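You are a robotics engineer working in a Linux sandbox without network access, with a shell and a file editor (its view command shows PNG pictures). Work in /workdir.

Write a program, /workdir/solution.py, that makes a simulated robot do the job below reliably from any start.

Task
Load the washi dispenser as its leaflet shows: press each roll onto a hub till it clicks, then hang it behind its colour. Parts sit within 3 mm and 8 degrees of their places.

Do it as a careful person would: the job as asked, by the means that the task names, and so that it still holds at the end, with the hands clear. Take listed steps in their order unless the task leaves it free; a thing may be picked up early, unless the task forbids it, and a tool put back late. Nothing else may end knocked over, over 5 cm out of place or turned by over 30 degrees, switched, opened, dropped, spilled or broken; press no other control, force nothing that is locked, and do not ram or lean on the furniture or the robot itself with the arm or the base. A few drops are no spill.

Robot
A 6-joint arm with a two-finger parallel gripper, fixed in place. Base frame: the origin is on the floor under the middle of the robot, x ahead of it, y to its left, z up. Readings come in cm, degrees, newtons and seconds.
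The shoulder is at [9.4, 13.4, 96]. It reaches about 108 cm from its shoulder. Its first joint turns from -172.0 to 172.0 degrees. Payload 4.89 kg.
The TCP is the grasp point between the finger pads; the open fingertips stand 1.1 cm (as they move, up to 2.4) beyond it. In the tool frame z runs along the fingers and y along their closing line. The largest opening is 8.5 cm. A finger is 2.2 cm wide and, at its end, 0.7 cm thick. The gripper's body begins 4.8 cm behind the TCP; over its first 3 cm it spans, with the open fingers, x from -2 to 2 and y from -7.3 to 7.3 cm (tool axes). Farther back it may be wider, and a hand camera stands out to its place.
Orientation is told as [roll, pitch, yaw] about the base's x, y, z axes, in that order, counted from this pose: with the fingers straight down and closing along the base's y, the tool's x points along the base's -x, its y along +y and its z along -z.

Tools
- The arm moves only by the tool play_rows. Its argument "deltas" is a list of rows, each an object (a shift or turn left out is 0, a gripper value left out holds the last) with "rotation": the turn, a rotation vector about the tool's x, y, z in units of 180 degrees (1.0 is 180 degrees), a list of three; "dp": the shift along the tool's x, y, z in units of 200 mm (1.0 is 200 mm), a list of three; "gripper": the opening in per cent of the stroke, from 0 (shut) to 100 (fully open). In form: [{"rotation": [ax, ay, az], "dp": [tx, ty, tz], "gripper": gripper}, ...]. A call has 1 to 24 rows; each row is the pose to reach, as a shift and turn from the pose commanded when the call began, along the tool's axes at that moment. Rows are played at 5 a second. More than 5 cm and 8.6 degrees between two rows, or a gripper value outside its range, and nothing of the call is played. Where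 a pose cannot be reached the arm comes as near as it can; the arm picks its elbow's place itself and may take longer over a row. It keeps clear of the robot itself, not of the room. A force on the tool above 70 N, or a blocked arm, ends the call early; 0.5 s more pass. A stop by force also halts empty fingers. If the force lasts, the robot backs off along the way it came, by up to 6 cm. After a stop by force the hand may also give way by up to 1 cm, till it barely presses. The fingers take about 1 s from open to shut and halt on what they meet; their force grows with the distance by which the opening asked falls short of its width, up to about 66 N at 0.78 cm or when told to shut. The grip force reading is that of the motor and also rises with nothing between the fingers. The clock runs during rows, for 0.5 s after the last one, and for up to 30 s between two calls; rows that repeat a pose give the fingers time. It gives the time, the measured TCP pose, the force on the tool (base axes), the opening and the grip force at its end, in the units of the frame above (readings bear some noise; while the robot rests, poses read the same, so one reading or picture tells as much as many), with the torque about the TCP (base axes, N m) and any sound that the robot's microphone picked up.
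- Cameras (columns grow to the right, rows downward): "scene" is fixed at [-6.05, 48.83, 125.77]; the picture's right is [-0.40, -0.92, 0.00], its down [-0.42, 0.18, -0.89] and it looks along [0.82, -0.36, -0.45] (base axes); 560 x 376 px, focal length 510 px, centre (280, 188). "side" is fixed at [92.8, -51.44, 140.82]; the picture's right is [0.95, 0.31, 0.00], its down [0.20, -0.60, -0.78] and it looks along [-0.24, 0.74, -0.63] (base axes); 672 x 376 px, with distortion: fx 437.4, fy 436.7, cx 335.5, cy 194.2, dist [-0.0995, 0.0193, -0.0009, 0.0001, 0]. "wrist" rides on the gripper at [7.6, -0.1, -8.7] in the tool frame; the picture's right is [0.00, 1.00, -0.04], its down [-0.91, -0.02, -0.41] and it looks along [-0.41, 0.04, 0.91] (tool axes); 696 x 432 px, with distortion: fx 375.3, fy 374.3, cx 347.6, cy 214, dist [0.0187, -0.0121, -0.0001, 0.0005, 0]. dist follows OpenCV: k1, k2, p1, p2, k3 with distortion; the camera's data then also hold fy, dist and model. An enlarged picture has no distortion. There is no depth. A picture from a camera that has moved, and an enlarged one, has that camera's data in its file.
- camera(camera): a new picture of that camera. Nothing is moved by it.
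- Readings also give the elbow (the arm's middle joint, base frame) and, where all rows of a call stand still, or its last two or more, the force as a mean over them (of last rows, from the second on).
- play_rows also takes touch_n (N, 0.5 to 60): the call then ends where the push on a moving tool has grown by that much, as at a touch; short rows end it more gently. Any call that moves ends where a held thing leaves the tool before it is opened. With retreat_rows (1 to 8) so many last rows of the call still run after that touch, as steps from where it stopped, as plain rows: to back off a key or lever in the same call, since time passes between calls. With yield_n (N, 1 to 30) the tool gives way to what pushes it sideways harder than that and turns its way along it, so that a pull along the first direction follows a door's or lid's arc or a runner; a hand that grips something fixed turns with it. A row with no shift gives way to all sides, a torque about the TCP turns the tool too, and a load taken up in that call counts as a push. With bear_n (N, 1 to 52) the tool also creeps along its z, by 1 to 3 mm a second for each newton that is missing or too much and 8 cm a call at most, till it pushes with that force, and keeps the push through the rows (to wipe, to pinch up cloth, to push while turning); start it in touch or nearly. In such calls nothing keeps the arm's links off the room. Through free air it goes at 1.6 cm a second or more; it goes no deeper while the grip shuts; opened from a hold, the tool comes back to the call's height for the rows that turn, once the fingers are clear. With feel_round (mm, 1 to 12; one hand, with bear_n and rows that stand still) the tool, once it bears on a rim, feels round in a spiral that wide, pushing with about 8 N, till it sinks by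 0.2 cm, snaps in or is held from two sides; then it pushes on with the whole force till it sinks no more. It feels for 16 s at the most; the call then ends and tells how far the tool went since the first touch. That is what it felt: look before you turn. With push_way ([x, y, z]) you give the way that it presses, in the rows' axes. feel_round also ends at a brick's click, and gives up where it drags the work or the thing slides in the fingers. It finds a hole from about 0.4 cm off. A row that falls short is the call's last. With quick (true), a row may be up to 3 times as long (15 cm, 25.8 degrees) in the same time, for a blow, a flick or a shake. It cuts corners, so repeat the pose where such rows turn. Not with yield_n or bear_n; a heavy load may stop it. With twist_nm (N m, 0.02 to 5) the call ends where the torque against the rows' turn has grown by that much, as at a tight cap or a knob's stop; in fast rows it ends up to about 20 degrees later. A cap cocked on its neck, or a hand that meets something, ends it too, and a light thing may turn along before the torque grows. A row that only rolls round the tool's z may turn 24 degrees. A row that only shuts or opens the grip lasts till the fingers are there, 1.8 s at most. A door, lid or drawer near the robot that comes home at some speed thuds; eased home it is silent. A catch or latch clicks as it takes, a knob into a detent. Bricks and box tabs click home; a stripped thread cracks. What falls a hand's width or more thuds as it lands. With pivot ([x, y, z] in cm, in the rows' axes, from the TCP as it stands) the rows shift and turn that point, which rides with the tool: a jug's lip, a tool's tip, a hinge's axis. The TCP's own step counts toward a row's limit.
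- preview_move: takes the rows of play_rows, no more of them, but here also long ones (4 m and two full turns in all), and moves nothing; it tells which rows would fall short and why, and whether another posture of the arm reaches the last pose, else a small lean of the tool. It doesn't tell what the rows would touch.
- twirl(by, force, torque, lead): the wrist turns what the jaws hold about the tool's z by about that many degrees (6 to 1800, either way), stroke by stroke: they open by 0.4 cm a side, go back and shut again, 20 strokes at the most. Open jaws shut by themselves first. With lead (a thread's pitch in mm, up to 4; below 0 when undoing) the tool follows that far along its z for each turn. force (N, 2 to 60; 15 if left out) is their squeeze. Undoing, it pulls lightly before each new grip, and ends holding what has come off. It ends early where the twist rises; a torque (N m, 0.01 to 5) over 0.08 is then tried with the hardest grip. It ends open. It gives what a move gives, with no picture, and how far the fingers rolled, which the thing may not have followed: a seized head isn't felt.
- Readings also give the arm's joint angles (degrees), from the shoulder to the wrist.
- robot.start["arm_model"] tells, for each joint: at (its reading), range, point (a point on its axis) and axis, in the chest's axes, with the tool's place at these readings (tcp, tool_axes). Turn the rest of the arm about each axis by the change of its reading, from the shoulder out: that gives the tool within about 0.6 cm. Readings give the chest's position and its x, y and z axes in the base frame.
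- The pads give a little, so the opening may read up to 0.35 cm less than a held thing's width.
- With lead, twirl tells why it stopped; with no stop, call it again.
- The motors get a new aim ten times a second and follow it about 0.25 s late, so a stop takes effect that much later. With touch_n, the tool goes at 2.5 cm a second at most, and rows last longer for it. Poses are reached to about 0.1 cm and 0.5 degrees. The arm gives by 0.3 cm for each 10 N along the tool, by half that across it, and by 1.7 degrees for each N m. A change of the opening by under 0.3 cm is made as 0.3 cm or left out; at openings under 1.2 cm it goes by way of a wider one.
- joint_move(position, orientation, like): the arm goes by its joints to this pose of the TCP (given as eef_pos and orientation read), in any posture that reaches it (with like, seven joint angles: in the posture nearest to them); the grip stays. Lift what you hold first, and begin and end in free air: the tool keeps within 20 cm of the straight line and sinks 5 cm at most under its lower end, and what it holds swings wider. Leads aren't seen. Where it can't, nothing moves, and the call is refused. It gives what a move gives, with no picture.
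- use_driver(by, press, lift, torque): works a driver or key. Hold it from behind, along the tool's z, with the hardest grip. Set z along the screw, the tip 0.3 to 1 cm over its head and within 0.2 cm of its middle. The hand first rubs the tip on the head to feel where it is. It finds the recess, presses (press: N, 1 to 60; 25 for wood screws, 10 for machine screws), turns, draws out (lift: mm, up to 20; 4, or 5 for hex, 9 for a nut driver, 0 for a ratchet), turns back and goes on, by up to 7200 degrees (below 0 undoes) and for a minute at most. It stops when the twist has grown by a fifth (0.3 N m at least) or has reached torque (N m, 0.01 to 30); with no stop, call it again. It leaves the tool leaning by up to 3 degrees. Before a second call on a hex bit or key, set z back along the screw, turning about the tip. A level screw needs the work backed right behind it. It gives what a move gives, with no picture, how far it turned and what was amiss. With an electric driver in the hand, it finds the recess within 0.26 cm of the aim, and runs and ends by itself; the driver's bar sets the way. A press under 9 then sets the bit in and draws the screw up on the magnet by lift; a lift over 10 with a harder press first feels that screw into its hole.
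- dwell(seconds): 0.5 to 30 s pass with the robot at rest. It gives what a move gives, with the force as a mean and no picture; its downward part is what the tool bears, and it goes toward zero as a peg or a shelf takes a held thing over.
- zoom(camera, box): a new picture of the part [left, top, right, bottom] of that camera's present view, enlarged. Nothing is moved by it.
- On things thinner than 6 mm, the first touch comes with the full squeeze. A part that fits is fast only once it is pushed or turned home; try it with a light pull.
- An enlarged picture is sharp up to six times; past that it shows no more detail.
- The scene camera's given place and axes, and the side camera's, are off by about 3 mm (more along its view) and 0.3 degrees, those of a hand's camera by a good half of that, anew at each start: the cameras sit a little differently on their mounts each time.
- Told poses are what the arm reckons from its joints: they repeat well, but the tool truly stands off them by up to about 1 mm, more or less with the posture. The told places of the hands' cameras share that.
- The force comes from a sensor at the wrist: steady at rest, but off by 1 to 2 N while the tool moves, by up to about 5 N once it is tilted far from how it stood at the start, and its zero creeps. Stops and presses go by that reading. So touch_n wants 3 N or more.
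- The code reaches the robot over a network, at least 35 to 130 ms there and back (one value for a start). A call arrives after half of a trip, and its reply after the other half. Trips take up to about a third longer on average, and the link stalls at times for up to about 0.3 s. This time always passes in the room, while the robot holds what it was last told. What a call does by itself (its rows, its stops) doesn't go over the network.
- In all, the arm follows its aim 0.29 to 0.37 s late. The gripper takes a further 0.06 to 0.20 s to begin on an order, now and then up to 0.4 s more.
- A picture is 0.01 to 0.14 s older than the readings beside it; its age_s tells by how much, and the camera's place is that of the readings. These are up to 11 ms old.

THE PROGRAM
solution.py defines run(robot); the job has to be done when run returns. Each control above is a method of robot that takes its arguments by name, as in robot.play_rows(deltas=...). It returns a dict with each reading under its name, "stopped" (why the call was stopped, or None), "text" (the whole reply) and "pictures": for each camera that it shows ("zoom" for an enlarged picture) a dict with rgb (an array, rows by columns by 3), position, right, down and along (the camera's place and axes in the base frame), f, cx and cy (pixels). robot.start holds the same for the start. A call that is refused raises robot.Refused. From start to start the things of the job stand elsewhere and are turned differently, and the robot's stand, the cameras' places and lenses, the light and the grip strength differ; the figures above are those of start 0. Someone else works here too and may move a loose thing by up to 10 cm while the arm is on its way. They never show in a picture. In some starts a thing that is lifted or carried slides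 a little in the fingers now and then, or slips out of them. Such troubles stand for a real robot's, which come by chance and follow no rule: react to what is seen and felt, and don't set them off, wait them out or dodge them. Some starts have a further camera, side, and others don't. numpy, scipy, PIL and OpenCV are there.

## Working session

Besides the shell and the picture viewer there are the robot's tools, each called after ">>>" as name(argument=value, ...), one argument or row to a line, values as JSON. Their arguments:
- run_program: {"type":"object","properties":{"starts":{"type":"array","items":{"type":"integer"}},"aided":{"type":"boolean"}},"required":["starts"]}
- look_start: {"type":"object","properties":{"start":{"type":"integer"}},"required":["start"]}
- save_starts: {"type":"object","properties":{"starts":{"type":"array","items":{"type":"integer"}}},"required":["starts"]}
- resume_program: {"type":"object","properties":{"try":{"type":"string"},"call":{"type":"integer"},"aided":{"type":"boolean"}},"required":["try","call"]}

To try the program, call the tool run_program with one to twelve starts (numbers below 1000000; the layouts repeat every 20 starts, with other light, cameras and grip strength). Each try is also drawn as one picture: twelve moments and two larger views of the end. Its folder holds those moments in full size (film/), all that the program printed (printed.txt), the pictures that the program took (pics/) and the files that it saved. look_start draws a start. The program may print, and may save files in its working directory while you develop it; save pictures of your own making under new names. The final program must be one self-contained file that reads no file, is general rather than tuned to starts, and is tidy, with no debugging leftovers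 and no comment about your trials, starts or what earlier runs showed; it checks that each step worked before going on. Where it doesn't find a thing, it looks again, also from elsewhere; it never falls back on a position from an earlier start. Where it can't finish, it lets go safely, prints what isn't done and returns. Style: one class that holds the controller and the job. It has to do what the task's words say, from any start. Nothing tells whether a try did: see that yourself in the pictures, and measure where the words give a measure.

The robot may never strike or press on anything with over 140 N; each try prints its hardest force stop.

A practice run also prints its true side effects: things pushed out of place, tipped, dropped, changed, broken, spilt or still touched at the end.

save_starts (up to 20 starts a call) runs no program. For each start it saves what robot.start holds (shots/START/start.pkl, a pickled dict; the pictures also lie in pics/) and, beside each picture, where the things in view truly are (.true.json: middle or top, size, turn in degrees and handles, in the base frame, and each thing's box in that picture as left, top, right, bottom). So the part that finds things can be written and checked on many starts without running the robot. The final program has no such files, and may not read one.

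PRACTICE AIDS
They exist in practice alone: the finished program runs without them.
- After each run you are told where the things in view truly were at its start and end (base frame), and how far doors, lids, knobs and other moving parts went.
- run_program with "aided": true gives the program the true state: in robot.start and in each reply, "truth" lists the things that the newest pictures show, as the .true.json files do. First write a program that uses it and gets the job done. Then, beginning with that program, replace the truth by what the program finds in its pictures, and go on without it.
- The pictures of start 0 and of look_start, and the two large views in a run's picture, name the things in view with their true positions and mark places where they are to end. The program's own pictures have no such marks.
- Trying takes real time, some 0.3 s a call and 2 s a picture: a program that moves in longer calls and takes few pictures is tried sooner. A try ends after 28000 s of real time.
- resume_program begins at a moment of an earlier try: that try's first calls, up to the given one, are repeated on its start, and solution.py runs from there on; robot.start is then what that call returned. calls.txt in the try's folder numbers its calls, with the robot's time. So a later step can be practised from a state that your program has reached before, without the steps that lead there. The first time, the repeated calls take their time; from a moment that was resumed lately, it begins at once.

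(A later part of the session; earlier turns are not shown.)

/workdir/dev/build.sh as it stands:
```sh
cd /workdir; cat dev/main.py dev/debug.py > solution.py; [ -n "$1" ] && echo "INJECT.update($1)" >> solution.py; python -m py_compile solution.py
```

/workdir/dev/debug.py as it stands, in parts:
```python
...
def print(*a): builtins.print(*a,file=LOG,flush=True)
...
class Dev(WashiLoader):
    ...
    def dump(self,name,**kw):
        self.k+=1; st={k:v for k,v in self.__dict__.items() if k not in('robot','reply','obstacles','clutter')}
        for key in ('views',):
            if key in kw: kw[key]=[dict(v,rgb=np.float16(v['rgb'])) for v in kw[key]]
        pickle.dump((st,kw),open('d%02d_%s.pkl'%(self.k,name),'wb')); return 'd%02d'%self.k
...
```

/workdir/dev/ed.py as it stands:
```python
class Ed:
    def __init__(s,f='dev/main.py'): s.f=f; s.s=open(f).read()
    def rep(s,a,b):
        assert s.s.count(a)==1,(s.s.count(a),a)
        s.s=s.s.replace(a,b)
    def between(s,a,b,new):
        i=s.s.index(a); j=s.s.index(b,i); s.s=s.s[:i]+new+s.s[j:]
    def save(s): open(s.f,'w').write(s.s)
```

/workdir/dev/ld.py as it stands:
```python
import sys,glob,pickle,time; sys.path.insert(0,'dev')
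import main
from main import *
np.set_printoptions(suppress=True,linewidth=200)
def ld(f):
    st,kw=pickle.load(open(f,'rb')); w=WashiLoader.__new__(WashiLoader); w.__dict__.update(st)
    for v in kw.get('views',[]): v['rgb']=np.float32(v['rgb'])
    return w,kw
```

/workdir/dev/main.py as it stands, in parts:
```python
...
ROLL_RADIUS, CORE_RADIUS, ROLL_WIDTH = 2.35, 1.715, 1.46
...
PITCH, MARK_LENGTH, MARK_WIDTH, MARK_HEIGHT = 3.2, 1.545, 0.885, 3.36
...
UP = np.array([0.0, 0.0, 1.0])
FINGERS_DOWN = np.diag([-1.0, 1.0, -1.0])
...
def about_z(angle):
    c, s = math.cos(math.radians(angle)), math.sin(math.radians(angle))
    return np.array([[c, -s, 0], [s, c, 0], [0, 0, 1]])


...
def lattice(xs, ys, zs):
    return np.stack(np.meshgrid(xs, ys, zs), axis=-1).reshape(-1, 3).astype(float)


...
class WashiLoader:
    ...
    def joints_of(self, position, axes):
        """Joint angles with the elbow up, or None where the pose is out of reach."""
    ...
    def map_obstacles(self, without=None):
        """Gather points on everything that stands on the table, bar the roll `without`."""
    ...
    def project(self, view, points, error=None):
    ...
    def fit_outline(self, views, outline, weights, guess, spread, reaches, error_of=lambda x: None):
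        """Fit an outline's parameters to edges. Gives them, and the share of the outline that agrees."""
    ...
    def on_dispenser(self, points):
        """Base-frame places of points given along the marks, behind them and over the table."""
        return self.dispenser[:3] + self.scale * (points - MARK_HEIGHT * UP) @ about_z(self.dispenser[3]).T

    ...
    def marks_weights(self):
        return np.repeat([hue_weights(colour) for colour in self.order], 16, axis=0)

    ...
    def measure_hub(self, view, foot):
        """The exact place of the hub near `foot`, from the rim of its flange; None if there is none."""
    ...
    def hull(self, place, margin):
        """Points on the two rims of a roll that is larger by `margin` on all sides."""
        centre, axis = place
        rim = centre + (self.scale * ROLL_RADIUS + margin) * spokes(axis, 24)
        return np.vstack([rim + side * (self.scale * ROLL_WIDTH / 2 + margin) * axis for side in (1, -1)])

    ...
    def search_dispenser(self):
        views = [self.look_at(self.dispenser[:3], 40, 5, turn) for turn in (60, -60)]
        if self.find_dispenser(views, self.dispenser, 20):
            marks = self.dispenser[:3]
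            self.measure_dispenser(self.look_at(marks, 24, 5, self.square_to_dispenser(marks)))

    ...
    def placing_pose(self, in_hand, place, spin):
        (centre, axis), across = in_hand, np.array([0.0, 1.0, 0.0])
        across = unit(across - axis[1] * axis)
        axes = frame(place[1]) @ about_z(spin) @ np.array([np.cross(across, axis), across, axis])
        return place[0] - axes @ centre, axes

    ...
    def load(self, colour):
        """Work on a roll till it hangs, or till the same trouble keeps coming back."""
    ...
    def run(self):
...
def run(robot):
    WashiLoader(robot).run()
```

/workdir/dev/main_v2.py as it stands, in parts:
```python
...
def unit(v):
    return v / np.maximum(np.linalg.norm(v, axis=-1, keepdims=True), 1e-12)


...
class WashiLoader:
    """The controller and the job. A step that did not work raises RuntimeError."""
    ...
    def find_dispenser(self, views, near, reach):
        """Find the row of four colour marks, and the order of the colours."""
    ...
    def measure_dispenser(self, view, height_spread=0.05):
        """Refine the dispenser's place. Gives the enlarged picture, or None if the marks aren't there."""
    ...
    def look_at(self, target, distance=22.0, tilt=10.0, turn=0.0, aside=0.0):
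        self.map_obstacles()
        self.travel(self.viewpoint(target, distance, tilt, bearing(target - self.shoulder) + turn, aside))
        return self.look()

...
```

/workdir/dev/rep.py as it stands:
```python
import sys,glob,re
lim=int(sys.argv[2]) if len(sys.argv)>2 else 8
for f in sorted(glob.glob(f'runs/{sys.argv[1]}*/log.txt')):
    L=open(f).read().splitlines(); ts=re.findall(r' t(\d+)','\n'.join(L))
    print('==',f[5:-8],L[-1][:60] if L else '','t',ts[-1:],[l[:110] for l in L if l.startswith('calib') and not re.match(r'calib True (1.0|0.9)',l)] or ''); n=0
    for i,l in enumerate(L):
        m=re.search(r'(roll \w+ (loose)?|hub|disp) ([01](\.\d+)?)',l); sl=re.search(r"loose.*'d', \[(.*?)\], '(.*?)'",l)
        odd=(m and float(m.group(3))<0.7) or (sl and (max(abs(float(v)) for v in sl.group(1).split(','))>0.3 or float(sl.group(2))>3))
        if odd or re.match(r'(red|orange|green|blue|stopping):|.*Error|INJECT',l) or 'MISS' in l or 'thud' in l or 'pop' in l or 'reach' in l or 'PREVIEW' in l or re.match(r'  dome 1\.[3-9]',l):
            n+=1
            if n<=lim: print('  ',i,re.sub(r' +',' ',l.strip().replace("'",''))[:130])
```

>>> run_program(
  starts=[3011,3015,3016,3017,3018,3019],
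)

```text
start 3011: the program ran to its end; ended at 607 s after 478 calls; force stops 0; side effects: none; picture: runs/027_start3011/film.png
truly, at the start (base frame, cm): washi dispenser middle [79.8, -8.0, 75.0], turned -14.0 degrees; tape hub middle [63.3, 8.4, 75.0], turned -120.0 degrees; tape hub middle [70.1, 12.3, 75.0], turned 178.0 degrees; tape hub middle [67.2, 1.6, 75.0], turned -76.0 degrees; tape hub middle [73.9, 5.5, 75.0], turned -75.0 degrees; red washi roll middle [101.5, -23.1, 73.2], turned 127.0 degrees; orange washi roll middle [91.0, -18.4, 73.2], turned -49.0 degrees; green washi roll middle [82.9, -26.8, 73.2], turned -143.0 degrees; blue washi roll middle [93.7, -31.6, 73.2], turned 148.0 degrees
truly, at the end (base frame, cm): washi dispenser middle [79.8, -8.1, 75.0], turned -15.0 degrees; tape hub middle [78.6, -6.6, 76.5], turned -105.0 degrees; tape hub middle [81.5, -7.3, 76.5], turned 75.0 degrees; tape hub middle [75.8, -5.7, 76.5], turned -105.0 degrees; tape hub middle [84.5, -8.1, 76.5], turned -105.0 degrees; red washi roll middle [75.8, -5.7, 76.5], turned -105.0 degrees; orange washi roll middle [78.6, -6.6, 76.5], turned -105.0 degrees; green washi roll middle [81.5, -7.3, 76.5], turned 75.0 degrees; blue washi roll middle [84.5, -8.1, 76.5], turned 75.0 degrees; hub block middle [68.7, 7.0, 73.3], turned -60.0 degrees; dispenser leaflet middle [98.0, 12.7, 86.7], turned -53.0 degrees

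start 3015: the program ran to its end; ended at 501 s after 393 calls; force stops 0; side effects: none; picture: runs/027_start3015/film.png
truly, at the start (base frame, cm): washi dispenser middle [58.4, -2.7, 76.2], turned -50.0 degrees; tape hub middle [42.3, 15.6, 76.2], turned -103.0 degrees; tape hub middle [50.3, 17.9, 76.2], turned 175.0 degrees; tape hub middle [44.5, 7.6, 76.2], turned 77.0 degrees; tape hub middle [52.5, 9.9, 76.2], turned 2.0 degrees; red washi roll middle [86.1, -22.8, 74.2], turned 100.0 degrees; orange washi roll middle [70.3, -32.1, 74.2], turned 43.0 degrees; green washi roll middle [70.6, -16.8, 74.2], turned 130.0 degrees; blue washi roll middle [76.5, -11.2, 74.2], turned 112.0 degrees
truly, at the end (base frame, cm): washi dispenser middle [58.4, -2.7, 76.2], turned -50.0 degrees; tape hub middle [60.5, -3.0, 77.8], turned 40.0 degrees; tape hub middle [58.4, -0.6, 77.8], turned -140.0 degrees; tape hub middle [56.4, 1.9, 77.8], turned -140.0 degrees; tape hub middle [62.5, -5.5, 77.8], turned 40.0 degrees; red washi roll middle [56.4, 1.9, 77.8], turned 40.0 degrees; orange washi roll middle [58.4, -0.6, 77.8], turned -140.0 degrees; green washi roll middle [60.5, -3.0, 77.8], turned -140.0 degrees; blue washi roll middle [62.5, -5.5, 77.8], turned -140.0 degrees; hub block middle [47.3, 12.8, 74.3], turned -74.0 degrees; dispenser leaflet middle [90.5, 8.5, 87.0], turned -26.0 degrees; letter o block middle [42.7, 31.2, 74.9], turned 5.0 degrees

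start 3016: the program ran to its end; ended at 725 s after 536 calls; force stops 0; side effects: none; picture: runs/027_start3016/film.png
truly, at the start (base frame, cm): washi dispenser middle [66.4, -13.9, 75.3], turned 2.0 degrees; tape hub middle [54.5, 5.9, 75.3], turned 98.0 degrees; tape hub middle [62.4, 7.7, 75.3], turned 72.0 degrees; tape hub middle [56.3, -2.0, 75.3], turned -76.0 degrees; tape hub middle [64.2, -0.2, 75.3], turned -124.0 degrees; red washi roll middle [94.5, -25.1, 73.3], turned -70.0 degrees; orange washi roll middle [83.8, -42.6, 73.3], turned -130.0 degrees; green washi roll middle [89.1, -20.5, 73.3], turned 170.0 degrees; blue washi roll middle [80.3, -30.2, 73.3], turned 104.0 degrees; hub block middle [59.4, 2.9, 73.5], turned -77.0 degrees; locking collar middle [43.7, 21.2, 73.1], turned -98.0 degrees; letter o block middle [59.9, 25.3, 74.1], turned -102.0 degrees
truly, at the end (base frame, cm): washi dispenser middle [66.4, -13.9, 75.3], turned 2.0 degrees; tape hub middle [64.8, -12.8, 76.9], turned 92.0 degrees; tape hub middle [67.9, -12.7, 76.9], turned -88.0 degrees; tape hub middle [61.7, -12.8, 76.9], turned -88.0 degrees; tape hub middle [71.1, -12.6, 76.8], turned 92.0 degrees; red washi roll middle [61.7, -12.8, 76.9], turned 92.0 degrees; orange washi roll middle [64.8, -12.8, 76.9], turned 92.0 degrees; green washi roll middle [67.9, -12.7, 76.9], turned 92.0 degrees; blue washi roll middle [71.1, -12.6, 76.8], turned -88.0 degrees; hub block middle [59.4, 2.9, 73.5], turned -78.0 degrees; dispenser leaflet middle [95.3, 0.0, 86.3], turned -41.0 degrees; letter o block middle [59.9, 25.3, 74.1], turned -102.0 degrees

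start 3017: the program ran to its end; ended at 535 s after 403 calls; force stops 0; side effects: none; picture: runs/027_start3017/film.png
truly, at the start (base frame, cm): washi dispenser middle [61.3, -2.1, 76.2], turned 22.0 degrees; tape hub middle [46.8, 22.6, 76.2], turned 123.0 degrees; tape hub middle [54.9, 23.3, 76.2], turned -108.0 degrees; tape hub middle [47.5, 14.6, 76.2], turned 0.0 degrees; tape hub middle [55.5, 15.2, 76.2], turned -31.0 degrees; red washi roll middle [73.8, -22.3, 74.2], turned 116.0 degrees; orange washi roll middle [67.8, -15.9, 74.2], turned 103.0 degrees; green washi roll middle [91.3, -1.9, 74.2], turned 111.0 degrees; blue washi roll middle [71.5, -10.5, 74.2], turned 99.0 degrees; locking collar middle [31.7, 33.3, 74.0], turned -7.0 degrees; letter r block middle [37.3, 42.3, 74.9], turned -47.0 degrees; hub block middle [51.2, 18.9, 74.4], turned -85.0 degrees; letter v block middle [34.3, 46.8, 75.0], turned -18.0 degrees; letter o block middle [45.5, 43.8, 74.8], turned -38.0 degrees; type holder middle [22.2, 49.0, 74.9], turned -60.0 degrees
truly, at the end (base frame, cm): washi dispenser middle [61.3, -2.1, 76.2], turned 22.0 degrees; tape hub middle [65.3, 0.9, 77.7], turned -68.0 degrees; tape hub middle [59.4, -1.5, 77.7], turned 112.0 degrees; tape hub middle [62.3, -0.3, 77.7], turned -68.0 degrees; tape hub middle [56.5, -2.7, 77.7], turned 112.0 degrees; red washi roll middle [56.5, -2.7, 77.7], turned -68.0 degrees; orange washi roll middle [59.4, -1.5, 77.7], turned -68.0 degrees; green washi roll middle [62.3, -0.3, 77.7], turned 112.0 degrees; blue washi roll middle [65.3, 0.9, 77.7], turned -68.0 degrees; hub block middle [51.2, 18.9, 74.4], turned -85.0 degrees; dispenser leaflet middle [94.3, 20.0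, 86.8], turned -36.0 degrees

start 3018: the program ran to its end; ended at 481 s after 396 calls; force stops 0; side effects: none; picture: runs/027_start3018/film.png
truly, at the start (base frame, cm): washi dispenser middle [66.4, -15.0, 74.8], turned 116.0 degrees; tape hub middle [46.2, 6.7, 74.8], turned -175.0 degrees; tape hub middle [54.2, 6.2, 74.8], turned -43.0 degrees; tape hub middle [45.6, -1.3, 74.8], turned -79.0 degrees; tape hub middle [53.7, -1.8, 74.8], turned -12.0 degrees; red washi roll middle [79.1, -38.4, 72.9], turned 91.0 degrees; orange washi roll middle [75.1, -30.3, 72.9], turned 151.0 degrees; green washi roll middle [59.2, -33.4, 72.9], turned 130.0 degrees; blue washi roll middle [88.8, -37.7, 72.9], turned 140.0 degrees
truly, at the end (base frame, cm): washi dispenser middle [66.4, -15.0, 74.8], turned 116.0 degrees; tape hub middle [63.2, -11.3, 76.4], turned 26.0 degrees; tape hub middle [64.6, -14.2, 76.4], turned -154.0 degrees; tape hub middle [67.4, -19.7, 76.4], turned 26.0 degrees; tape hub middle [66.0, -16.9, 76.4], turned 26.0 degrees; red washi roll middle [67.4, -19.7, 76.4], turned -154.0 degrees; orange washi roll middle [66.0, -16.9, 76.4], turned -154.0 degrees; green washi roll middle [64.6, -14.2, 76.4], turned 26.0 degrees; blue washi roll middle [63.2, -11.3, 76.4], turned -154.0 degrees; hub block middle [49.9, 2.5, 73.0], turned -94.0 degrees; dispenser leaflet middle [86.0, 7.2, 86.2], turned -76.0 degrees

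start 3019: the program ran to its end; ended at 626 s after 507 calls; force stops 0; side effects: none; picture: runs/027_start3019/film.png
truly, at the start (base frame, cm): washi dispenser middle [75.8, -17.2, 76.1], turned 22.0 degrees; tape hub middle [50.1, 6.6, 76.1], turned 101.0 degrees; tape hub middle [52.5, 14.0, 76.1], turned 158.0 degrees; tape hub middle [57.6, 4.1, 76.1], turned 53.0 degrees; tape hub middle [60.0, 11.6, 76.1], turned -87.0 degrees; red washi roll middle [74.8, -32.5, 74.2], turned 156.0 degrees; orange washi roll middle [81.6, -29.4, 74.2], turned 114.0 degrees; green washi roll middle [89.7, -34.5, 74.2], turned 126.0 degrees; blue washi roll middle [64.8, -31.2, 74.2], turned -69.0 degrees; hub block middle [55.0, 9.1, 74.4], turned -18.0 degrees
truly, at the end (base frame, cm): washi dispenser middle [75.8, -17.2, 76.1], turned 22.0 degrees; tape hub middle [73.9, -16.7, 77.6], turned 112.0 degrees; tape hub middle [79.6, -14.4, 77.6], turned -70.0 degrees; tape hub middle [71.1, -17.8, 77.6], turned -68.0 degrees; tape hub middle [76.7, -15.5, 77.6], turned 112.0 degrees; red washi roll middle [71.1, -17.8, 77.6], turned 112.0 degrees; orange washi roll middle [73.9, -16.7, 77.6], turned 112.0 degrees; green washi roll middle [76.7, -15.5, 77.6], turned 112.0 degrees; blue washi roll middle [79.6, -14.4, 77.6], turned 110.0 degrees; dispenser leaflet middle [90.2, 12.7, 86.2], turned -70.0 degrees; hub block middle [55.1, 9.1, 74.4], turned -19.0 degrees
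```

```bash
cd /workdir; python dev/rep.py 027 7; grep -h "d35 hub" runs/022_start13/log.txt
```

```text
== 027_start3011 all four rolls are hung t ['535'] 
== 027_start3015 all four rolls are hung t ['429'] 
== 027_start3016 all four rolls are hung t ['648'] 
   5 d05 MISS dispenser 1
   6 d06 disp 0.69 [0.12, 0.14, -0.03, 0.05]
   7 d07 MISS dispenser 1
   8 d08 disp 0.69 [0.16, 0.13, -0.03, 0.04]
   30 orange: the fingers didnt close on the roll
   54 #326 t443 [heard: thud] stopped in row 7: the held thing left the tool; the commanded pose is now the measured one F [0.5, -0.7, 0
   55 green: the roll slipped from the fingers
== 027_start3017 all four rolls are hung t ['457'] 
== 027_start3018 all four rolls are hung t ['412'] 
== 027_start3019 all four rolls are hung t ['561'] ['calib False 0.57 disp [76.98, -21.24, 77.38, 21.7] s 0.9246 table 74.36 lens [0.0, 0.0, 0.0, 0.0, 0.0, 0.0] tr']
   62 d37 roll green loose 1.0 ([76.94, -15.42, 84.32], d, [0.18, 0.17, 0.38], 1.8) true None
  d35 hub 1.0 ([57.51, 39.45, 75.38], [0.11, -0.01, 0.0])
```

```bash
cd /workdir && head -19 runs/027_start3019/log.txt | cut -c1-110; head -11 runs/027_start3016/log.txt | cut -c1-110; cat > dev/v3.py <<'EOF'
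from ld import *
ims=[]
for f in sys.argv[1:]:
    w,k=ld(glob.glob('runs/'+f+'*')[0]); rec=[]; te=w.trace_edges
    def spy(view,points,*a):
        r=te(view,points,*a); rec.append((view,points,r)); return r
    w.trace_edges=spy; v=k['views'][0]
    if 'foot' in k: w.measure_hub(v,k['foot'])
    elif 'before' in k: print(w.fit_outline([v],w.marks_outline,w.marks_weights(),np.append(k['before'],w.scale),np.array([1,1,.5,10,1e-5]),(.8,.4,.15))[1])
    im=np.uint8(v['rgb'].clip(0,255)).copy()
    if rec:
        _,pts,(found,n,good,seen)=rec[2]
        for p,q,g,s in zip(w.project(v,pts),found,good,seen):
            cv2.circle(im,tuple(np.int32(p+.5)),2,(255,0,255) if s else (0,0,255),-1)
            if s: cv2.circle(im,tuple(np.int32(q+.5)),3,(255,255,0) if g else (255,0,0),1)
    ims.append(cv2.resize(im,(520,324),interpolation=cv2.INTER_AREA))
while len(ims)%2: ims.append(ims[0]*0)
cv2.imwrite('dev/o.png',np.vstack([np.hstack(ims[i:i+2]) for i in range(0,len(ims),2)])[...,::-1])
EOF
python dev/v3.py 022_start13/d35 027_start3016/d05 027_start3016/d06 027_start3019/d03
```

```text
   hubs [54.64, 9.18, 76.0, -17.96] [[57.11, 4.33], [52.21, 14.03], [49.81, 6.73], [59.41, 11.63]]
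  d01 disp 1.0 [-0.0, 0.08, 0.21, 0.25]
  d02 disp 1.0 [-0.15, -0.14, 0.28, -0.14]
  d03 disp 1.0 [0.05, 0.05, -0.08, 0.04]
  d04 disp 1.0 [-0.04, -0.09, -0.14, -0.07]
  d05 disp 1.0 [0.1, 0.03, -0.02, 0.56]
  d06 disp 1.0 [0.12, 0.02, -0.12, 0.02]
  d07 disp 1.0 [-0.01, 0.03, -0.09, -0.31]
calib False 0.57 disp [76.98, -21.24, 77.38, 21.7] s 0.9246 table 74.36 lens [0.0, 0.0, 0.0, 0.0, 0.0, 0.0] tr
   hubs [54.78, 9.23, 76.0, -108.79] [[49.91, 6.83], [57.31, 4.33], [52.31, 14.13], [59.61, 11.63]]
  d09 disp 1.0 [0.04, 0.12, 0.2, 0.24]
  d10 disp 1.0 [-0.08, -0.11, 0.29, 0.07]
  d11 disp 1.0 [0.06, 0.04, -0.06, 0.32]
  d12 disp 1.0 [-0.07, -0.08, -0.11, -0.13]
  d13 disp 1.0 [0.09, 0.04, -0.01, 0.02]
  d14 disp 1.0 [0.02, -0.03, -0.11, 0.08]
  d15 disp 1.0 [0.0, 0.02, -0.09, 0.15]
calib True 1.0 disp [77.22, -20.78, 76.74, 21.71] s 0.9496 table 73.54 lens [-0.15, 0.07, 0.31, -0.05, -0.1, -
   hubs [55.01, 9.08, 75.23, -108.43] [[50.11, 6.63], [57.51, 4.13], [59.91, 11.53], [52.51, 14.03]]
   hubs [58.64, 2.94, 74.99, 102.61] [[61.6, 7.59], [63.29, -0.11], [55.69, -1.81], [54.0, 6.09]]
  d01 disp 1.0 [0.04, -0.18, -0.5, -0.08]
  d02 disp 1.0 [0.06, 0.19, -0.47, -0.02]
  d03 disp 1.0 [-0.05, -0.01, -0.68, -0.75]
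  d04 disp 1.0 [0.07, -0.39, -0.7, -0.01]
  d05 MISS dispenser 1
  d06 disp 0.69 [0.12, 0.14, -0.03, 0.05]
  d07 MISS dispenser 1
  d08 disp 0.69 [0.16, 0.13, -0.03, 0.04]
  d09 disp 1.0 [-0.02, 0.27, -0.65, -0.04]
calib True 1.0 disp [66.57, -17.8, 75.9, 1.91] s 0.9763 table 72.62 lens [0.01, 0.22, -0.27, -0.11, -0.07, -0.
1.0
1.0
```

View /workdir/dev/o.png

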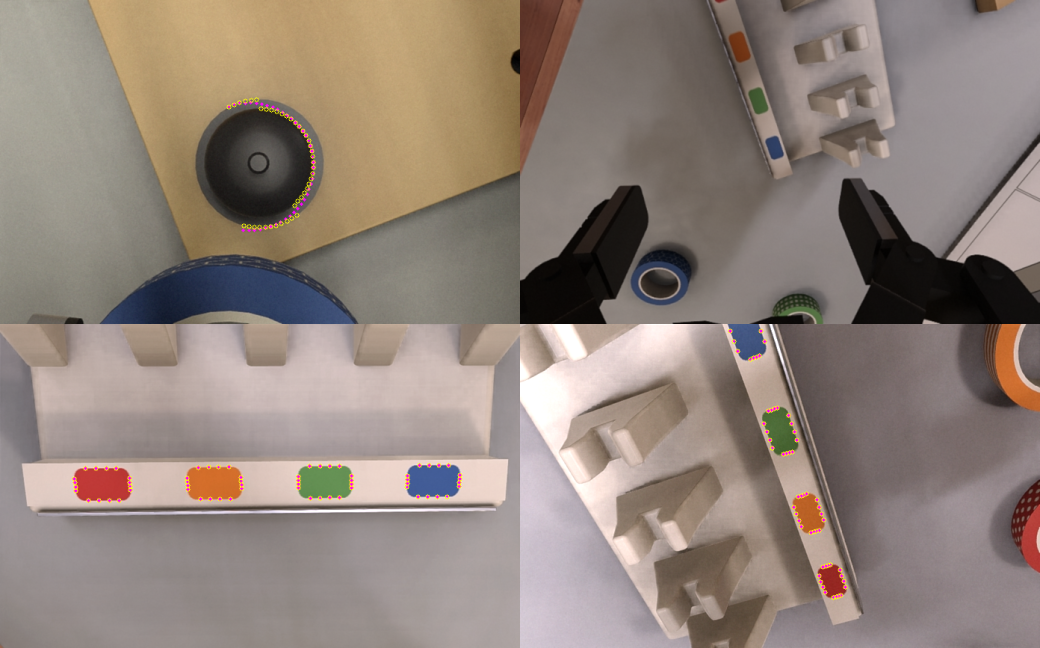

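```bash
cd /workdir && cat > /tmp/e.py <<'EOF'
import sys; sys.path.insert(0,'dev')
from ed import Ed
e=Ed()
e.rep('''        purity = (np.log(colours + 8) * weights[:, None]).sum(axis=2)
''','''        purity = (np.log(colours + 8) * (weights - weights.mean(axis=1, keepdims=True))[:, None]).sum(axis=2)
''')
e.rep("np.tile([-1.0, 0, 0], (len(rim), 1))","np.tile([-1, 0, 0.6], (len(rim), 1))")
e.rep("(19, 25, -160), (19, 30, -80), (17, 5), (19, 30, 10), (19, 25, 100)]","(20, 25, -160), (20, 30, -80), (20, 5), (20, 30, 10), (20, 25, 100)]")
e.between('''        views = []
        for stand in 2 * stands:''','''        spread = np.array([2, 2, 2, 10, 0.05''','''        sightings = []
        for stand in 2 * stands:
            before, close = self.dispenser, None
            view = self.look_at(before[:3], *stand)
            if self.find_dispenser([view], before, 18):
                close = self.measure_dispenser(view, 0.5)
            else:
                self.search_dispenser()
            if np.linalg.norm((self.dispenser - before)[:2]) > 2:
                sightings = []
            sightings.append((close, self.dispenser[:3]))
            if len(sightings) == len(stands):
                break
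        views = [close for close, _ in sightings if close]
        if len(views) < 3:
            return False
        eyes = np.array([view["position"] for view in views])
        sights = [middle for close, middle in sightings if close] - eyes
        middle = crossing(eyes, unit(sights))
        scale = self.scale * np.mean(np.linalg.norm(middle - eyes, axis=1) / np.linalg.norm(sights, axis=1))
        guess = np.concatenate([middle, [self.dispenser[3], scale], np.zeros(6)])
''')
e.rep('''def hue_weights(colour):''','''def crossing(origins, directions):
    """The point that lies nearest to all these lines."""
    across = np.eye(3) - directions[:, :, None] * directions[:, None]
    return np.linalg.lstsq(across.sum(axis=0), np.einsum("nij,nj->i", across, origins), rcond=None)[0]


def hue_weights(colour):''')
e.rep('''        if agreed < 0.6:
            return False
        self.dispenser, self.scale''','''        if agreed < 0.75:
            return False
        self.dispenser, self.scale''')
e.save()
EOF
python /tmp/e.py
cat > /tmp/t.py <<'EOF'
import sys; sys.path.insert(0,'dev')
from ld import *
import main_v2
H=[];A=[]
for f in sorted(glob.glob('runs/02*/d*_hub.pkl')):
    w,k=ld(f); o=main_v2.WashiLoader.__new__(main_v2.WashiLoader); o.__dict__.update(w.__dict__)
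    fo=w.fit_outline
    def spy(*a):
        r=fo(*a); A.append(r[1]); return r
    w.fit_outline=spy
    a,b=w.measure_hub(k['views'][0],k['foot']),o.measure_hub(k['views'][0],k['foot'])
    if a is None or b is None: print(f,a,b)
    else: H.append(np.linalg.norm(a-b))
print(len(H),np.round(np.percentile(H,[50,90,100]),3),np.round(np.percentile(A,[0,5,50]),2))
EOF
python /tmp/t.py; grep -h "^calib" runs/0*/log.txt | awk '{print $3}' | sort -n | head -8 | tr '\n' ' '; sh dev/build.sh
```

```text
123 [0.005 0.006 0.009] [1. 1. 1.]
0.57 0.94 0.95 0.95 0.96 0.97 0.97 0.98 
```

```bash
cd /workdir && cat > dev/mock.py <<'EOF'
"""kinematic stress test: python dev/mock.py first step last"""
from ld import *
import copy,os
class Ref(Exception): pass
class Rb: Refused=Ref
class Mock(WashiLoader):
    def measured_pose(s): return s.aim
    def play(s,poses,**k):
        s.rows+=len(poses); s.aim=poses[-1]; q=s.joints_of(*s.aim)
        if q is None: raise RuntimeError('UNREACHABLE')
        s.reply={'width':s.opening or 2*ROLL_RADIUS*s.scale,'joint angles':q,'wrist_force':np.zeros(3)}
        return k.get('touch_n')==5
    def look(s): return None
    def enlarge(s,*a): return None
    def sight_roll(s,c): return True
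    def measure_held(s,v): pass
    def measure_hub(s,v,foot): return foot
    def measure_dispenser(s,*a): return 1
    def find_dispenser(s,*a): return True
    def find_hubs(s,*a): return True
    def fit_body(s,v,c,*a): return s.rolls[c]
    def lower(s,place,spin,h): s.play([s.placing_pose(s.in_hand,place,spin)]); return 0
    def push_home(s,f): s.clicked[s.in_work]=True
    def search_roll(s,c): s.lost.discard(c)
    def pick(s,*a,**k): s.picks+=1; return super().pick(*a,**k)
def bases():
    if os.path.exists('dev/bases.pkl'): return pickle.load(open('dev/bases.pkl','rb'))
    B={}
    for r in sorted(glob.glob('runs/0*'))[::-1]:
        n=int(r.split('start')[-1])%20; F=sorted(glob.glob(r+'/d*_roll.pkl'))
        if n in B or not F or int(r[5:8]) in (23,27): continue
        st=pickle.load(open(F[0],'rb'))[0]
        if len(st['hubs'])==4 and len(st['rolls'])==4 and 'on_hub' in st:
            o,T=pickle.load(open(f'dev/w{n+20}.pkl','rb')); w=Mock.__new__(Mock); w.__dict__.update(st); w.clutter=np.zeros((0,3)); w.map_obstacles()
            st['clutter']=o.clutter[w.obstacles.query(o.clutter)[0]>2.4]; B[n]=st
    pickle.dump(B,open('dev/bases.pkl','wb')); return B
def world(seed,B):
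    g=np.random.default_rng(seed); w=Mock.__new__(Mock); w.__dict__.update(copy.deepcopy(B[sorted(B)[seed%len(B)]]))
    w.robot=Rb; w.rows=w.picks=0; w.joint_numbers=range(6); w.lost=set(); w.barred=[]
    def jig(p):
        a=g.uniform(0,6.3); return (g.random()<p)*g.uniform(4,10)*np.array([np.cos(a),np.sin(a),0])
    d0,b0,r0=w.dispenser.copy(),w.block.copy(),dict(w.rolls); h0=list(w.hubs); mid=w.on_dispenser(np.array([0,4,MARK_HEIGHT]))
    while True:
        yaw=g.uniform(-180,180); w.dispenser=np.append(mid+jig(.5)-about_z(yaw)@(0,4*w.scale,0),yaw)
        j=jig(.2); t=g.uniform(0,90); w.block=b0+[*j,t]; w.hubs=[w.block[:3]+about_z(t)@(h-b0[:3]) for h in h0]
        w.rolls={c:(p+jig(.15),UP) for c,(p,a) in r0.items()}
        P=[w.on_dispenser(lattice(np.linspace(-7,7,15),np.linspace(-.8,8.8,11),0)),w.block[:3]+lattice(*[np.linspace(-7,7,15)*w.scale]*2,0)@about_z(w.block[3]).T,w.clutter[w.clutter[:,2]<w.table+8]]+[w.hull(p,0) for p in w.rolls.values()]
        if min(cKDTree(a[:,:2]).query(b[:,:2])[0].min() for a,b in itertools.combinations(P,2))>2: break
    w.opening=8.5; w.play([(np.array([55,0,115.]),FINGERS_DOWN)]); return w
if __name__=='__main__':
    B=bases(); n=bad=0
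    for seed in (range(*map(int,(sys.argv[1],sys.argv[3],sys.argv[2]))) if ',' not in sys.argv[1] else eval(sys.argv[1])):
        w=world(seed,B); out=[]; main.print=lambda t:out.append(t); t0=time.time(); w.survey=lambda:None
        w.run(); n+=1; bad+='all four' not in out[-1]
        if len(out)>1: print(seed,'OK' if 'all four' in out[-1] else 'FAIL',w.picks,list(dict.fromkeys(out[:-1]))[:4],'%.0fs'%(time.time()-t0),flush=True)
    print(len(B),'bases',n,'runs',bad,'bad')
EOF
export OMP_NUM_THREADS=1 OPENBLAS_NUM_THREADS=1; timeout 100 python dev/mock.py 0 1 1; (timeout 450 python dev/mock.py 0 2 80 > /tmp/m0 & timeout 450 python dev/mock.py 1 2 80 > /tmp/m1; wait); cat /tmp/m0 /tmp/m1 | cut -c1-170 | head -30
```

```text
Traceback (most recent call last):
  File "/workdir/dev/mock.py", line 54, in <module>
    w.run(); n+=1; bad+='all four' not in out[-1]
    ~~~~~^^
  File "/workdir/dev/main.py", line 1389, in run
    self.load(colour)
    ~~~~~~~~~^^^^^^^^
  File "/workdir/dev/main.py", line 1365, in load
    self.advance(colour)
    ~~~~~~~~~~~~^^^^^^^^
  File "/workdir/dev/main.py", line 1352, in advance
    self.pick(colour, just_seen)
    ~~~~~~~~~^^^^^^^^^^^^^^^^^^^
  File "/workdir/dev/mock.py", line 25, in pick
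    def pick(s,*a,**k): s.picks+=1; return super().pick(*a,**k)
                                           ~~~~~~~~~~~~^^^^^^^^
  File "/workdir/dev/main.py", line 1143, in pick
    self.fallen.discard(colour)
    ^^^^^^^^^^^
AttributeError: 'Mock' object has no attribute 'fallen'
Traceback (most recent call last):
  File "/workdir/dev/mock.py", line 54, in <module>
    w.run(); n+=1; bad+='all four' not in out[-1]
    ~~~~~^^
  File "/workdir/dev/main.py", line 1389, in run
    self.load(colour)
    ~~~~~~~~~^^^^^^^^
  File "/workdir/dev/main.py", line 1365, in load
    self.advance(colour)
    ~~~~~~~~~~~~^^^^^^^^
  File "/workdir/dev/main.py", line 1352, in advance
    self.pick(colour, just_seen)
    ~~~~~~~~~^^^^^^^^^^^^^^^^^^^
  File "/workdir/dev/mock.py", line 25, in pick
    def pick(s,*a,**k): s.picks+=1; return super().pick(*a,**k)
                                           ~~~~~~~~~~~~^^^^^^^^
  File "/workdir/dev/main.py", line 1143, in pick
    self.fallen.discard(colour)
    ^^^^^^^^^^^
AttributeError: 'Mock' object has no attribute 'fallen'
Traceback (most recent call last):
  File "/workdir/dev/mock.py", line 54, in <module>
    w.run(); n+=1; bad+='all four' not in out[-1]
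    ~~~~~^^
  File "/workdir/dev/main.py", line 1389, in run
    self.load(colour)
    ~~~~~~~~~^^^^^^^^
  File "/workdir/dev/main.py", line 1365, in load
    self.advance(colour)
    ~~~~~~~~~~~~^^^^^^^^
  File "/workdir/dev/main.py", line 1352, in advance
    self.pick(colour, just_seen)
    ~~~~~~~~~^^^^^^^^^^^^^^^^^^^
  File "/workdir/dev/mock.py", line 25, in pick
    def pick(s,*a,**k): s.picks+=1; return super().pick(*a,**k)
                                           ~~~~~~~~~~~~^^^^^^^^
  File "/workdir/dev/main.py", line 1143, in pick
    self.fallen.discard(colour)
    ^^^^^^^^^^^
AttributeError: 'Mock' object has no attribute 'fallen'
```

```bash
cd /workdir && sed -i 's/w.lost=set(); w.barred=\[\]/w.lost=set(); w.barred=[]; w.fallen=set(); w.clicked=dict.fromkeys(HUES,False)/' dev/mock.py
export OMP_NUM_THREADS=1 OPENBLAS_NUM_THREADS=1; (timeout 540 python dev/mock.py 0 2 80 > /tmp/m0 2>&1 & timeout 540 python dev/mock.py 1 2 80 > /tmp/m1 2>&1; wait); cat /tmp/m0 /tmp/m1 | cut -c1-170 | tail -24
```

```text
17 bases 40 runs 0 bad
17 bases 40 runs 0 bad
```

```bash
cd /workdir && python - <<'EOF'
import pickle,glob
B=pickle.load(open('dev/bases.pkl','rb')); M=set(range(20))-set(B); print(M)
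for r in sorted(glob.glob('runs/0*')):
    F=sorted(glob.glob(r+'/d*_roll.pkl'))
    if F and int(r[5:8])>16 and int(r.split('start')[-1])%20 in M:
        st=pickle.load(open(F[0],'rb'))[0]; print(r,len(st['hubs']),len(st['rolls']),'on_hub' in st)
EOF
sed -i "s/ and 'on_hub' in st:/ and st.setdefault('on_hub',set())==set():/" dev/mock.py; rm dev/bases.pkl
export OMP_NUM_THREADS=1 OPENBLAS_NUM_THREADS=1; nohup nice python dev/mock.py 100 1 400 > /tmp/m0 2>&1 &
```

```text
{3, 5, 7}
runs/017_start3 4 4 False
runs/017_start5 4 4 False
runs/017_start7 4 4 False
```

>>> run_program(
  starts=[4100,4101,4102,4103,4104,4105],
)

```text
start 4100: the program ran to its end; ended at 509 s after 400 calls; force stops 0; side effects: none; picture: runs/028_start4100/film.png
truly, at the start (base frame, cm): washi dispenser middle [74.0, 19.8, 75.9], turned -117.0 degrees; tape hub middle [46.5, 33.6, 75.9], turned 167.0 degrees; tape hub middle [51.3, 39.8, 75.9], turned 77.0 degrees; tape hub middle [52.7, 28.7, 75.9], turned -31.0 degrees; tape hub middle [57.6, 35.0, 75.9], turned 86.0 degrees; red washi roll middle [100.0, 10.8, 74.1], turned 134.0 degrees; orange washi roll middle [78.5, -1.3, 74.1], turned -164.0 degrees; green washi roll middle [89.4, -6.5, 74.1], turned -57.0 degrees; blue washi roll middle [84.8, 9.4, 74.1], turned 138.0 degrees; locking collar middle [24.3, 49.4, 73.8], turned -81.0 degrees; letter o block middle [37.3, 51.0, 74.8], turned 14.0 degrees; hub block middle [52.0, 34.3, 74.2], turned -38.0 degrees; letter r block middle [39.9, 56.2, 74.7], turned -45.0 degrees; letter v block middle [28.8, 60.6, 74.8], turned -50.0 degrees; type holder middle [9.4, 57.6, 74.8], turned -82.0 degrees
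truly, at the end (base frame, cm): washi dispenser middle [74.0, 19.8, 75.9], turned -117.0 degrees; tape hub middle [74.4, 17.9, 77.5], turned -27.0 degrees; tape hub middle [73.0, 15.1, 77.5], turned 153.0 degrees; tape hub middle [77.2, 23.3, 77.5], turned 153.0 degrees; tape hub middle [75.8, 20.6, 77.5], turned 153.0 degrees; red washi roll middle [77.2, 23.3, 77.5], turned 153.0 degrees; orange washi roll middle [75.8, 20.6, 77.5], turned -27.0 degrees; green washi roll middle [74.4, 17.9, 77.5], turned 153.0 degrees; blue washi roll middle [73.0, 15.1, 77.5], turned 153.0 degrees; dispenser leaflet middle [88.9, 42.4, 86.5], turned -51.0 degrees; hub block middle [52.0, 34.3, 74.2], turned -38.0 degrees

start 4101: the program ran to its end; ended at 530 s after 398 calls; force stops 0; side effects: none; picture: runs/028_start4101/film.png
truly, at the start (base frame, cm): washi dispenser middle [69.6, -18.9, 75.9], turned -59.0 degrees; tape hub middle [43.0, -4.7, 75.9], turned -147.0 degrees; tape hub middle [50.5, -1.9, 75.9], turned 17.0 degrees; tape hub middle [45.8, -12.2, 75.9], turned 72.0 degrees; tape hub middle [53.3, -9.4, 75.9], turned -74.0 degrees; red washi roll middle [83.4, -29.0, 73.9], turned 83.0 degrees; orange washi roll middle [79.1, -45.9, 73.9], turned -124.0 degrees; green washi roll middle [74.6, -38.0, 73.9], turned 69.0 degrees; blue washi roll middle [87.5, -35.0, 73.9], turned -51.0 degrees; hub block middle [48.2, -7.1, 74.1], turned -70.0 degrees
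truly, at the end (base frame, cm): washi dispenser middle [69.6, -18.9, 75.9], turned -59.0 degrees; tape hub middle [73.1, -22.3, 77.4], turned 31.0 degrees; tape hub middle [71.4, -19.5, 77.4], turned 31.0 degrees; tape hub middle [68.2, -14.4, 77.4], turned -149.0 degrees; tape hub middle [69.8, -16.9, 77.4], turned -149.0 degrees; red washi roll middle [68.2, -14.4, 77.4], turned -149.0 degrees; orange washi roll middle [69.8, -16.9, 77.4], turned 31.0 degrees; green washi roll middle [71.4, -19.5, 77.4], turned -149.0 degrees; blue washi roll middle [73.1, -22.3, 77.4], turned 31.0 degrees; dispenser leaflet middle [95.2, -7.8, 86.7], turned -32.0 degrees; hub block middle [48.2, -7.1, 74.1], turned -70.0 degrees

start 4102: the program ran to its end; ended at 499 s after 407 calls; force stops 0; side effects: none; picture: runs/028_start4102/film.png
truly, at the start (base frame, cm): washi dispenser middle [41.0, -51.6, 76.4], turned -91.0 degrees; tape hub middle [34.8, -21.5, 76.4], turned -144.0 degrees; tape hub middle [42.8, -19.6, 76.4], turned 85.0 degrees; tape hub middle [36.7, -29.5, 76.4], turned 99.0 degrees; tape hub middle [44.7, -27.6, 76.4], turned 137.0 degrees; red washi roll middle [49.7, -60.2, 74.5], turned 115.0 degrees; orange washi roll middle [45.1, -75.4, 74.5], turned 63.0 degrees; green washi roll middle [58.7, -65.8, 74.5], turned 66.0 degrees; blue washi roll middle [40.8, -66.3, 74.5], turned 152.0 degrees
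truly, at the end (base frame, cm): washi dispenser middle [41.0, -51.6, 76.4], turned -91.0 degrees; tape hub middle [42.2, -53.1, 78.1], turned 179.0 degrees; tape hub middle [42.2, -56.4, 78.1], turned 179.0 degrees; tape hub middle [42.3, -46.8, 78.1], turned -1.0 degrees; tape hub middle [42.3, -50.1, 78.1], turned -1.0 degrees; red washi roll middle [42.3, -46.8, 78.1], turned 179.0 degrees; orange washi roll middle [42.3, -50.1, 78.1], turned 179.0 degrees; green washi roll middle [42.2, -53.1, 78.1], turned -1.0 degrees; blue washi roll middle [42.2, -56.4, 78.1], turned 179.0 degrees; dispenser leaflet middle [70.1, -39.5, 86.9], turned -97.0 degrees; hub block middle [39.8, -24.6, 74.6], turned -77.0 degrees

start 4103: the program ran to its end; ended at 532 s after 406 calls; force stops 0; side effects: none; picture: runs/028_start4103/film.png
truly, at the start (base frame, cm): washi dispenser middle [79.0, 16.9, 75.4], turned -8.0 degrees; tape hub middle [54.7, 21.5, 75.4], turned -79.0 degrees; tape hub middle [55.9, 29.4, 75.4], turned -132.0 degrees; tape hub middle [62.6, 20.3, 75.4], turned 67.0 degrees; tape hub middle [63.7, 28.2, 75.4], turned 68.0 degrees; red washi roll middle [108.1, -2.4, 73.5], turned -176.0 degrees; orange washi roll middle [93.0, 7.8, 73.5], turned 169.0 degrees; green washi roll middle [97.5, 12.9, 73.5], turned 112.0 degrees; blue washi roll middle [80.7, 2.9, 73.5], turned 136.0 degrees; locking collar middle [36.1, 43.1, 73.3], turned -64.0 degrees; hub block middle [59.2, 24.9, 73.7], turned -8.0 degrees; letter r block middle [49.7, 48.5, 74.3], turned -34.0 degrees; letter o block middle [56.4, 44.4, 74.3], turned -18.0 degrees; letter v block middle [44.9, 56.8, 74.2], turned 20.0 degrees; type holder middle [26.9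, 57.7, 74.2], turned -1.0 degrees
truly, at the end (base frame, cm): washi dispenser middle [79.0, 16.9, 75.4], turned -8.0 degrees; tape hub middle [74.5, 18.8, 77.0], turned -98.0 degrees; tape hub middle [83.8, 17.5, 77.0], turned 83.0 degrees; tape hub middle [77.6, 18.4, 77.0], turned -98.0 degrees; tape hub middle [80.7, 17.9, 77.0], turned 82.0 degrees; red washi roll middle [74.5, 18.8, 77.0], turned 82.0 degrees; orange washi roll middle [77.6, 18.4, 77.0], turned 82.0 degrees; green washi roll middle [80.7, 17.9, 77.0], turned 82.0 degrees; blue washi roll middle [83.8, 17.5, 77.0], turned -98.0 degrees; hub block middle [59.2, 24.9, 73.7], turned -8.0 degrees; dispenser leaflet middle [104.9, 31.3, 85.3], turned -47.0 degrees; letter o block middle [56.4, 44.4, 74.3], turned -18.0 degrees

start 4104: the program ran to its end; ended at 517 s after 407 calls; force stops 0; side effects: none; picture: runs/028_start4104/film.png
truly, at the start (base frame, cm): washi dispenser middle [35.6, -52.9, 75.8], turned -41.0 degrees; tape hub middle [29.4, -27.3, 75.8], turned 64.0 degrees; tape hub middle [37.5, -29.0, 75.8], turned -46.0 degrees; tape hub middle [27.7, -35.3, 75.8], turned 165.0 degrees; tape hub middle [35.7, -37.1, 75.8], turned -81.0 degrees; red washi roll middle [28.2, -73.4, 73.8], turned 62.0 degrees; orange washi roll middle [22.5, -79.9, 73.8], turned -150.0 degrees; green washi roll middle [49.6, -85.2, 73.8], turned 120.0 degrees; blue washi roll middle [23.6, -66.4, 73.8], turned 137.0 degrees; locking collar middle [43.4, -6.4, 73.6], turned -117.0 degrees; letter o block middle [53.7, -18.2, 74.5], turned -103.0 degrees; letter r block middle [53.0, -4.3, 74.4], turned -101.0 degrees; hub block middle [32.6, -32.2, 74.0], turned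 -102.0 degrees; letter v block middle [54.3, 5.6, 74.5], turned -95.0 degrees; type holder middle [41.5, 16.2, 74.5], turned -150.0 degrees; dispenser leaflet middle [65.2, -47.3, 86.7], turned -78.0 degrees
truly, at the end (base frame, cm): washi dispenser middle [35.6, -52.9, 75.8], turned -41.0 degrees; tape hub middle [35.2, -50.8, 77.4], turned 49.0 degrees; tape hub middle [40.1, -55.1, 77.4], turned -131.0 degrees; tape hub middle [32.8, -48.8, 77.4], turned 49.0 degrees; tape hub middle [37.7, -52.9, 77.4], turned 49.0 degrees; red washi roll middle [32.8, -48.8, 77.4], turned -131.0 degrees; orange washi roll middle [35.2, -50.8, 77.4], turned 49.0 degrees; green washi roll middle [37.7, -52.9, 77.4], turned 49.0 degrees; blue washi roll middle [40.1, -55.1, 77.4], turned 49.0 degrees; hub block middle [32.6, -32.2, 74.0], turned -102.0 degrees; dispenser leaflet middle [65.2, -47.3, 86.7], turned -78.0 degrees; letter o block middle [53.7, -18.2, 74.5], turned -103.0 degrees

start 4105: the program ran to its end; ended at 2555 s after 1986 calls; force stops 0; side effects: none; picture: runs/028_start4105/film.png
truly, at the start (base frame, cm): washi dispenser middle [62.6, 34.0, 76.4], turned 17.0 degrees; tape hub middle [37.0, 35.2, 76.4], turned -164.0 degrees; tape hub middle [37.5, 43.3, 76.4], turned 149.0 degrees; tape hub middle [45.1, 34.8, 76.4], turned 169.0 degrees; tape hub middle [45.5, 42.8, 76.4], turned 81.0 degrees; red washi roll middle [80.3, 31.2, 74.5], turned 150.0 degrees; orange washi roll middle [90.3, 41.6, 74.5], turned -11.0 degrees; green washi roll middle [80.0, 42.4, 74.5], turned -171.0 degrees; blue washi roll middle [84.7, 47.8, 74.5], turned -138.0 degrees; hub block middle [41.3, 39.0, 74.7], turned -3.0 degrees
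truly, at the end (base frame, cm): washi dispenser middle [62.6, 34.0, 76.4], turned 17.0 degrees; tape hub middle [51.5, 39.2, 76.1], turned -100.0 degrees; tape hub middle [66.7, 36.6, 78.0], turned -73.0 degrees; tape hub middle [57.7, 33.9, 78.0], turned 107.0 degrees; tape hub middle [45.6, 43.0, 76.4], turned 82.0 degrees; red washi roll middle [57.7, 33.9, 78.0], turned 107.0 degrees; orange washi roll middle [51.5, 39.2, 76.1], turned -100.0 degrees; green washi roll middle [45.6, 43.0, 76.4], turned 156.0 degrees; blue washi roll middle [66.7, 36.6, 78.0], turned 107.0 degrees; hub block middle [41.3, 39.1, 74.7], turned -3.0 degrees; dispenser leaflet middle [54.6, 67.2, 88.1], turned -18.0 degrees
```

```bash
cd /workdir; python dev/rep.py 028 3 | cut -c1-110; awk '/PICK orange/{f=1} f' runs/028_start4105/log.txt | grep -v -E " (disp|hubs) " | sed -E "s/true None.*//; s/ +/ /g; s/'//g" | cut -c1-120 | sed -n '8,58p'; tail -8 /tmp/m0 | cut -c1-150
```

```text
== 028_start4100 all four rolls are hung t ['439'] 
== 028_start4101 all four rolls are hung t ['460'] 
== 028_start4102 all four rolls are hung t ['432'] 
== 028_start4103 all four rolls are hung t ['466'] 
== 028_start4104 all four rolls are hung t ['473'] 
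   73 blue: the hub didnt go into its notches
   74 d39 roll blue loose 1.0 ([40.29, -55.27, 84.14], d, [0.23, -0.2, 0.41], 1.5) true None
== 028_start4105 not done: the rolls orange, green are not hung t ['2541'] 
   39 orange: the roll slipped from the fingers
   54 orange: the roll is nowhere to be seen
   69 orange: the roll is nowhere to be seen
 #201 t264 [] stopped in row 14: TOUCH F [0.5, -0.1, 1.5] w 3.41
 #204 t267 [heard: snap] F [-1.0, -1.0, 14.0] w 3.2
PICK orange #207 t271
 d20 roll orange 1.0 ([37.1, 35.44, 76.5], d, [0.03, 0.13, 0.01], 0.0) 
 in hand [[-0.74, -0.0, 1.31], [0.87, -0.0, -0.5]] w 4.6
 #228 t303 [] stopped in row 12: the held thing left the tool; the commanded pose is now the measured one F [-2.7, -0.9,
orange: the roll slipped from the fingers
 d23 body orange None 
 d24 body pure orange None 
 d25 body orange None 
 d26 body pure orange None 
 d27 body orange None 
 d28 body pure orange None 
 d29 body orange None 
 d30 body pure orange None 
 d31 body orange None 
 d32 body pure orange None 
 d33 body orange None 
 d34 body pure orange None 
orange: the roll is nowhere to be seen
 d37 body orange None 
 d38 body pure orange None 
 d39 body orange None 
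 d40 body pure orange None 
 d41 body orange None 
 d42 body pure orange None 
 d43 body orange None 
 d44 body pure orange None 
 d45 body orange None 
 d46 body pure orange None 
 d47 body orange None 
 d48 body pure orange None 
orange: the roll is nowhere to be seen
 d51 body orange None 
 d52 body pure orange None 
 d53 body orange None 
 d54 body pure orange None 
 d55 body orange None 
 d56 body pure orange None 
 d57 body orange None 
 d58 body pure orange None 
 d59 body orange None 
 d60 body pure orange None 
 d61 body orange None 
 d62 body pure orange None 
orange: the roll is nowhere to be seen
 d65 body orange None 
 d66 body pure orange None 
 d67 body orange None 
 d68 body pure orange None 
 d69 body orange None 
262 FAIL 14 ['green: no free grasp'] 16s
```

```bash
cd /workdir && python -c "
import cv2
im=cv2.imread('runs/028_start4105/film.png'); cv2.imwrite('dev/o.png',im[600:])"
```

```text
(no output)
```

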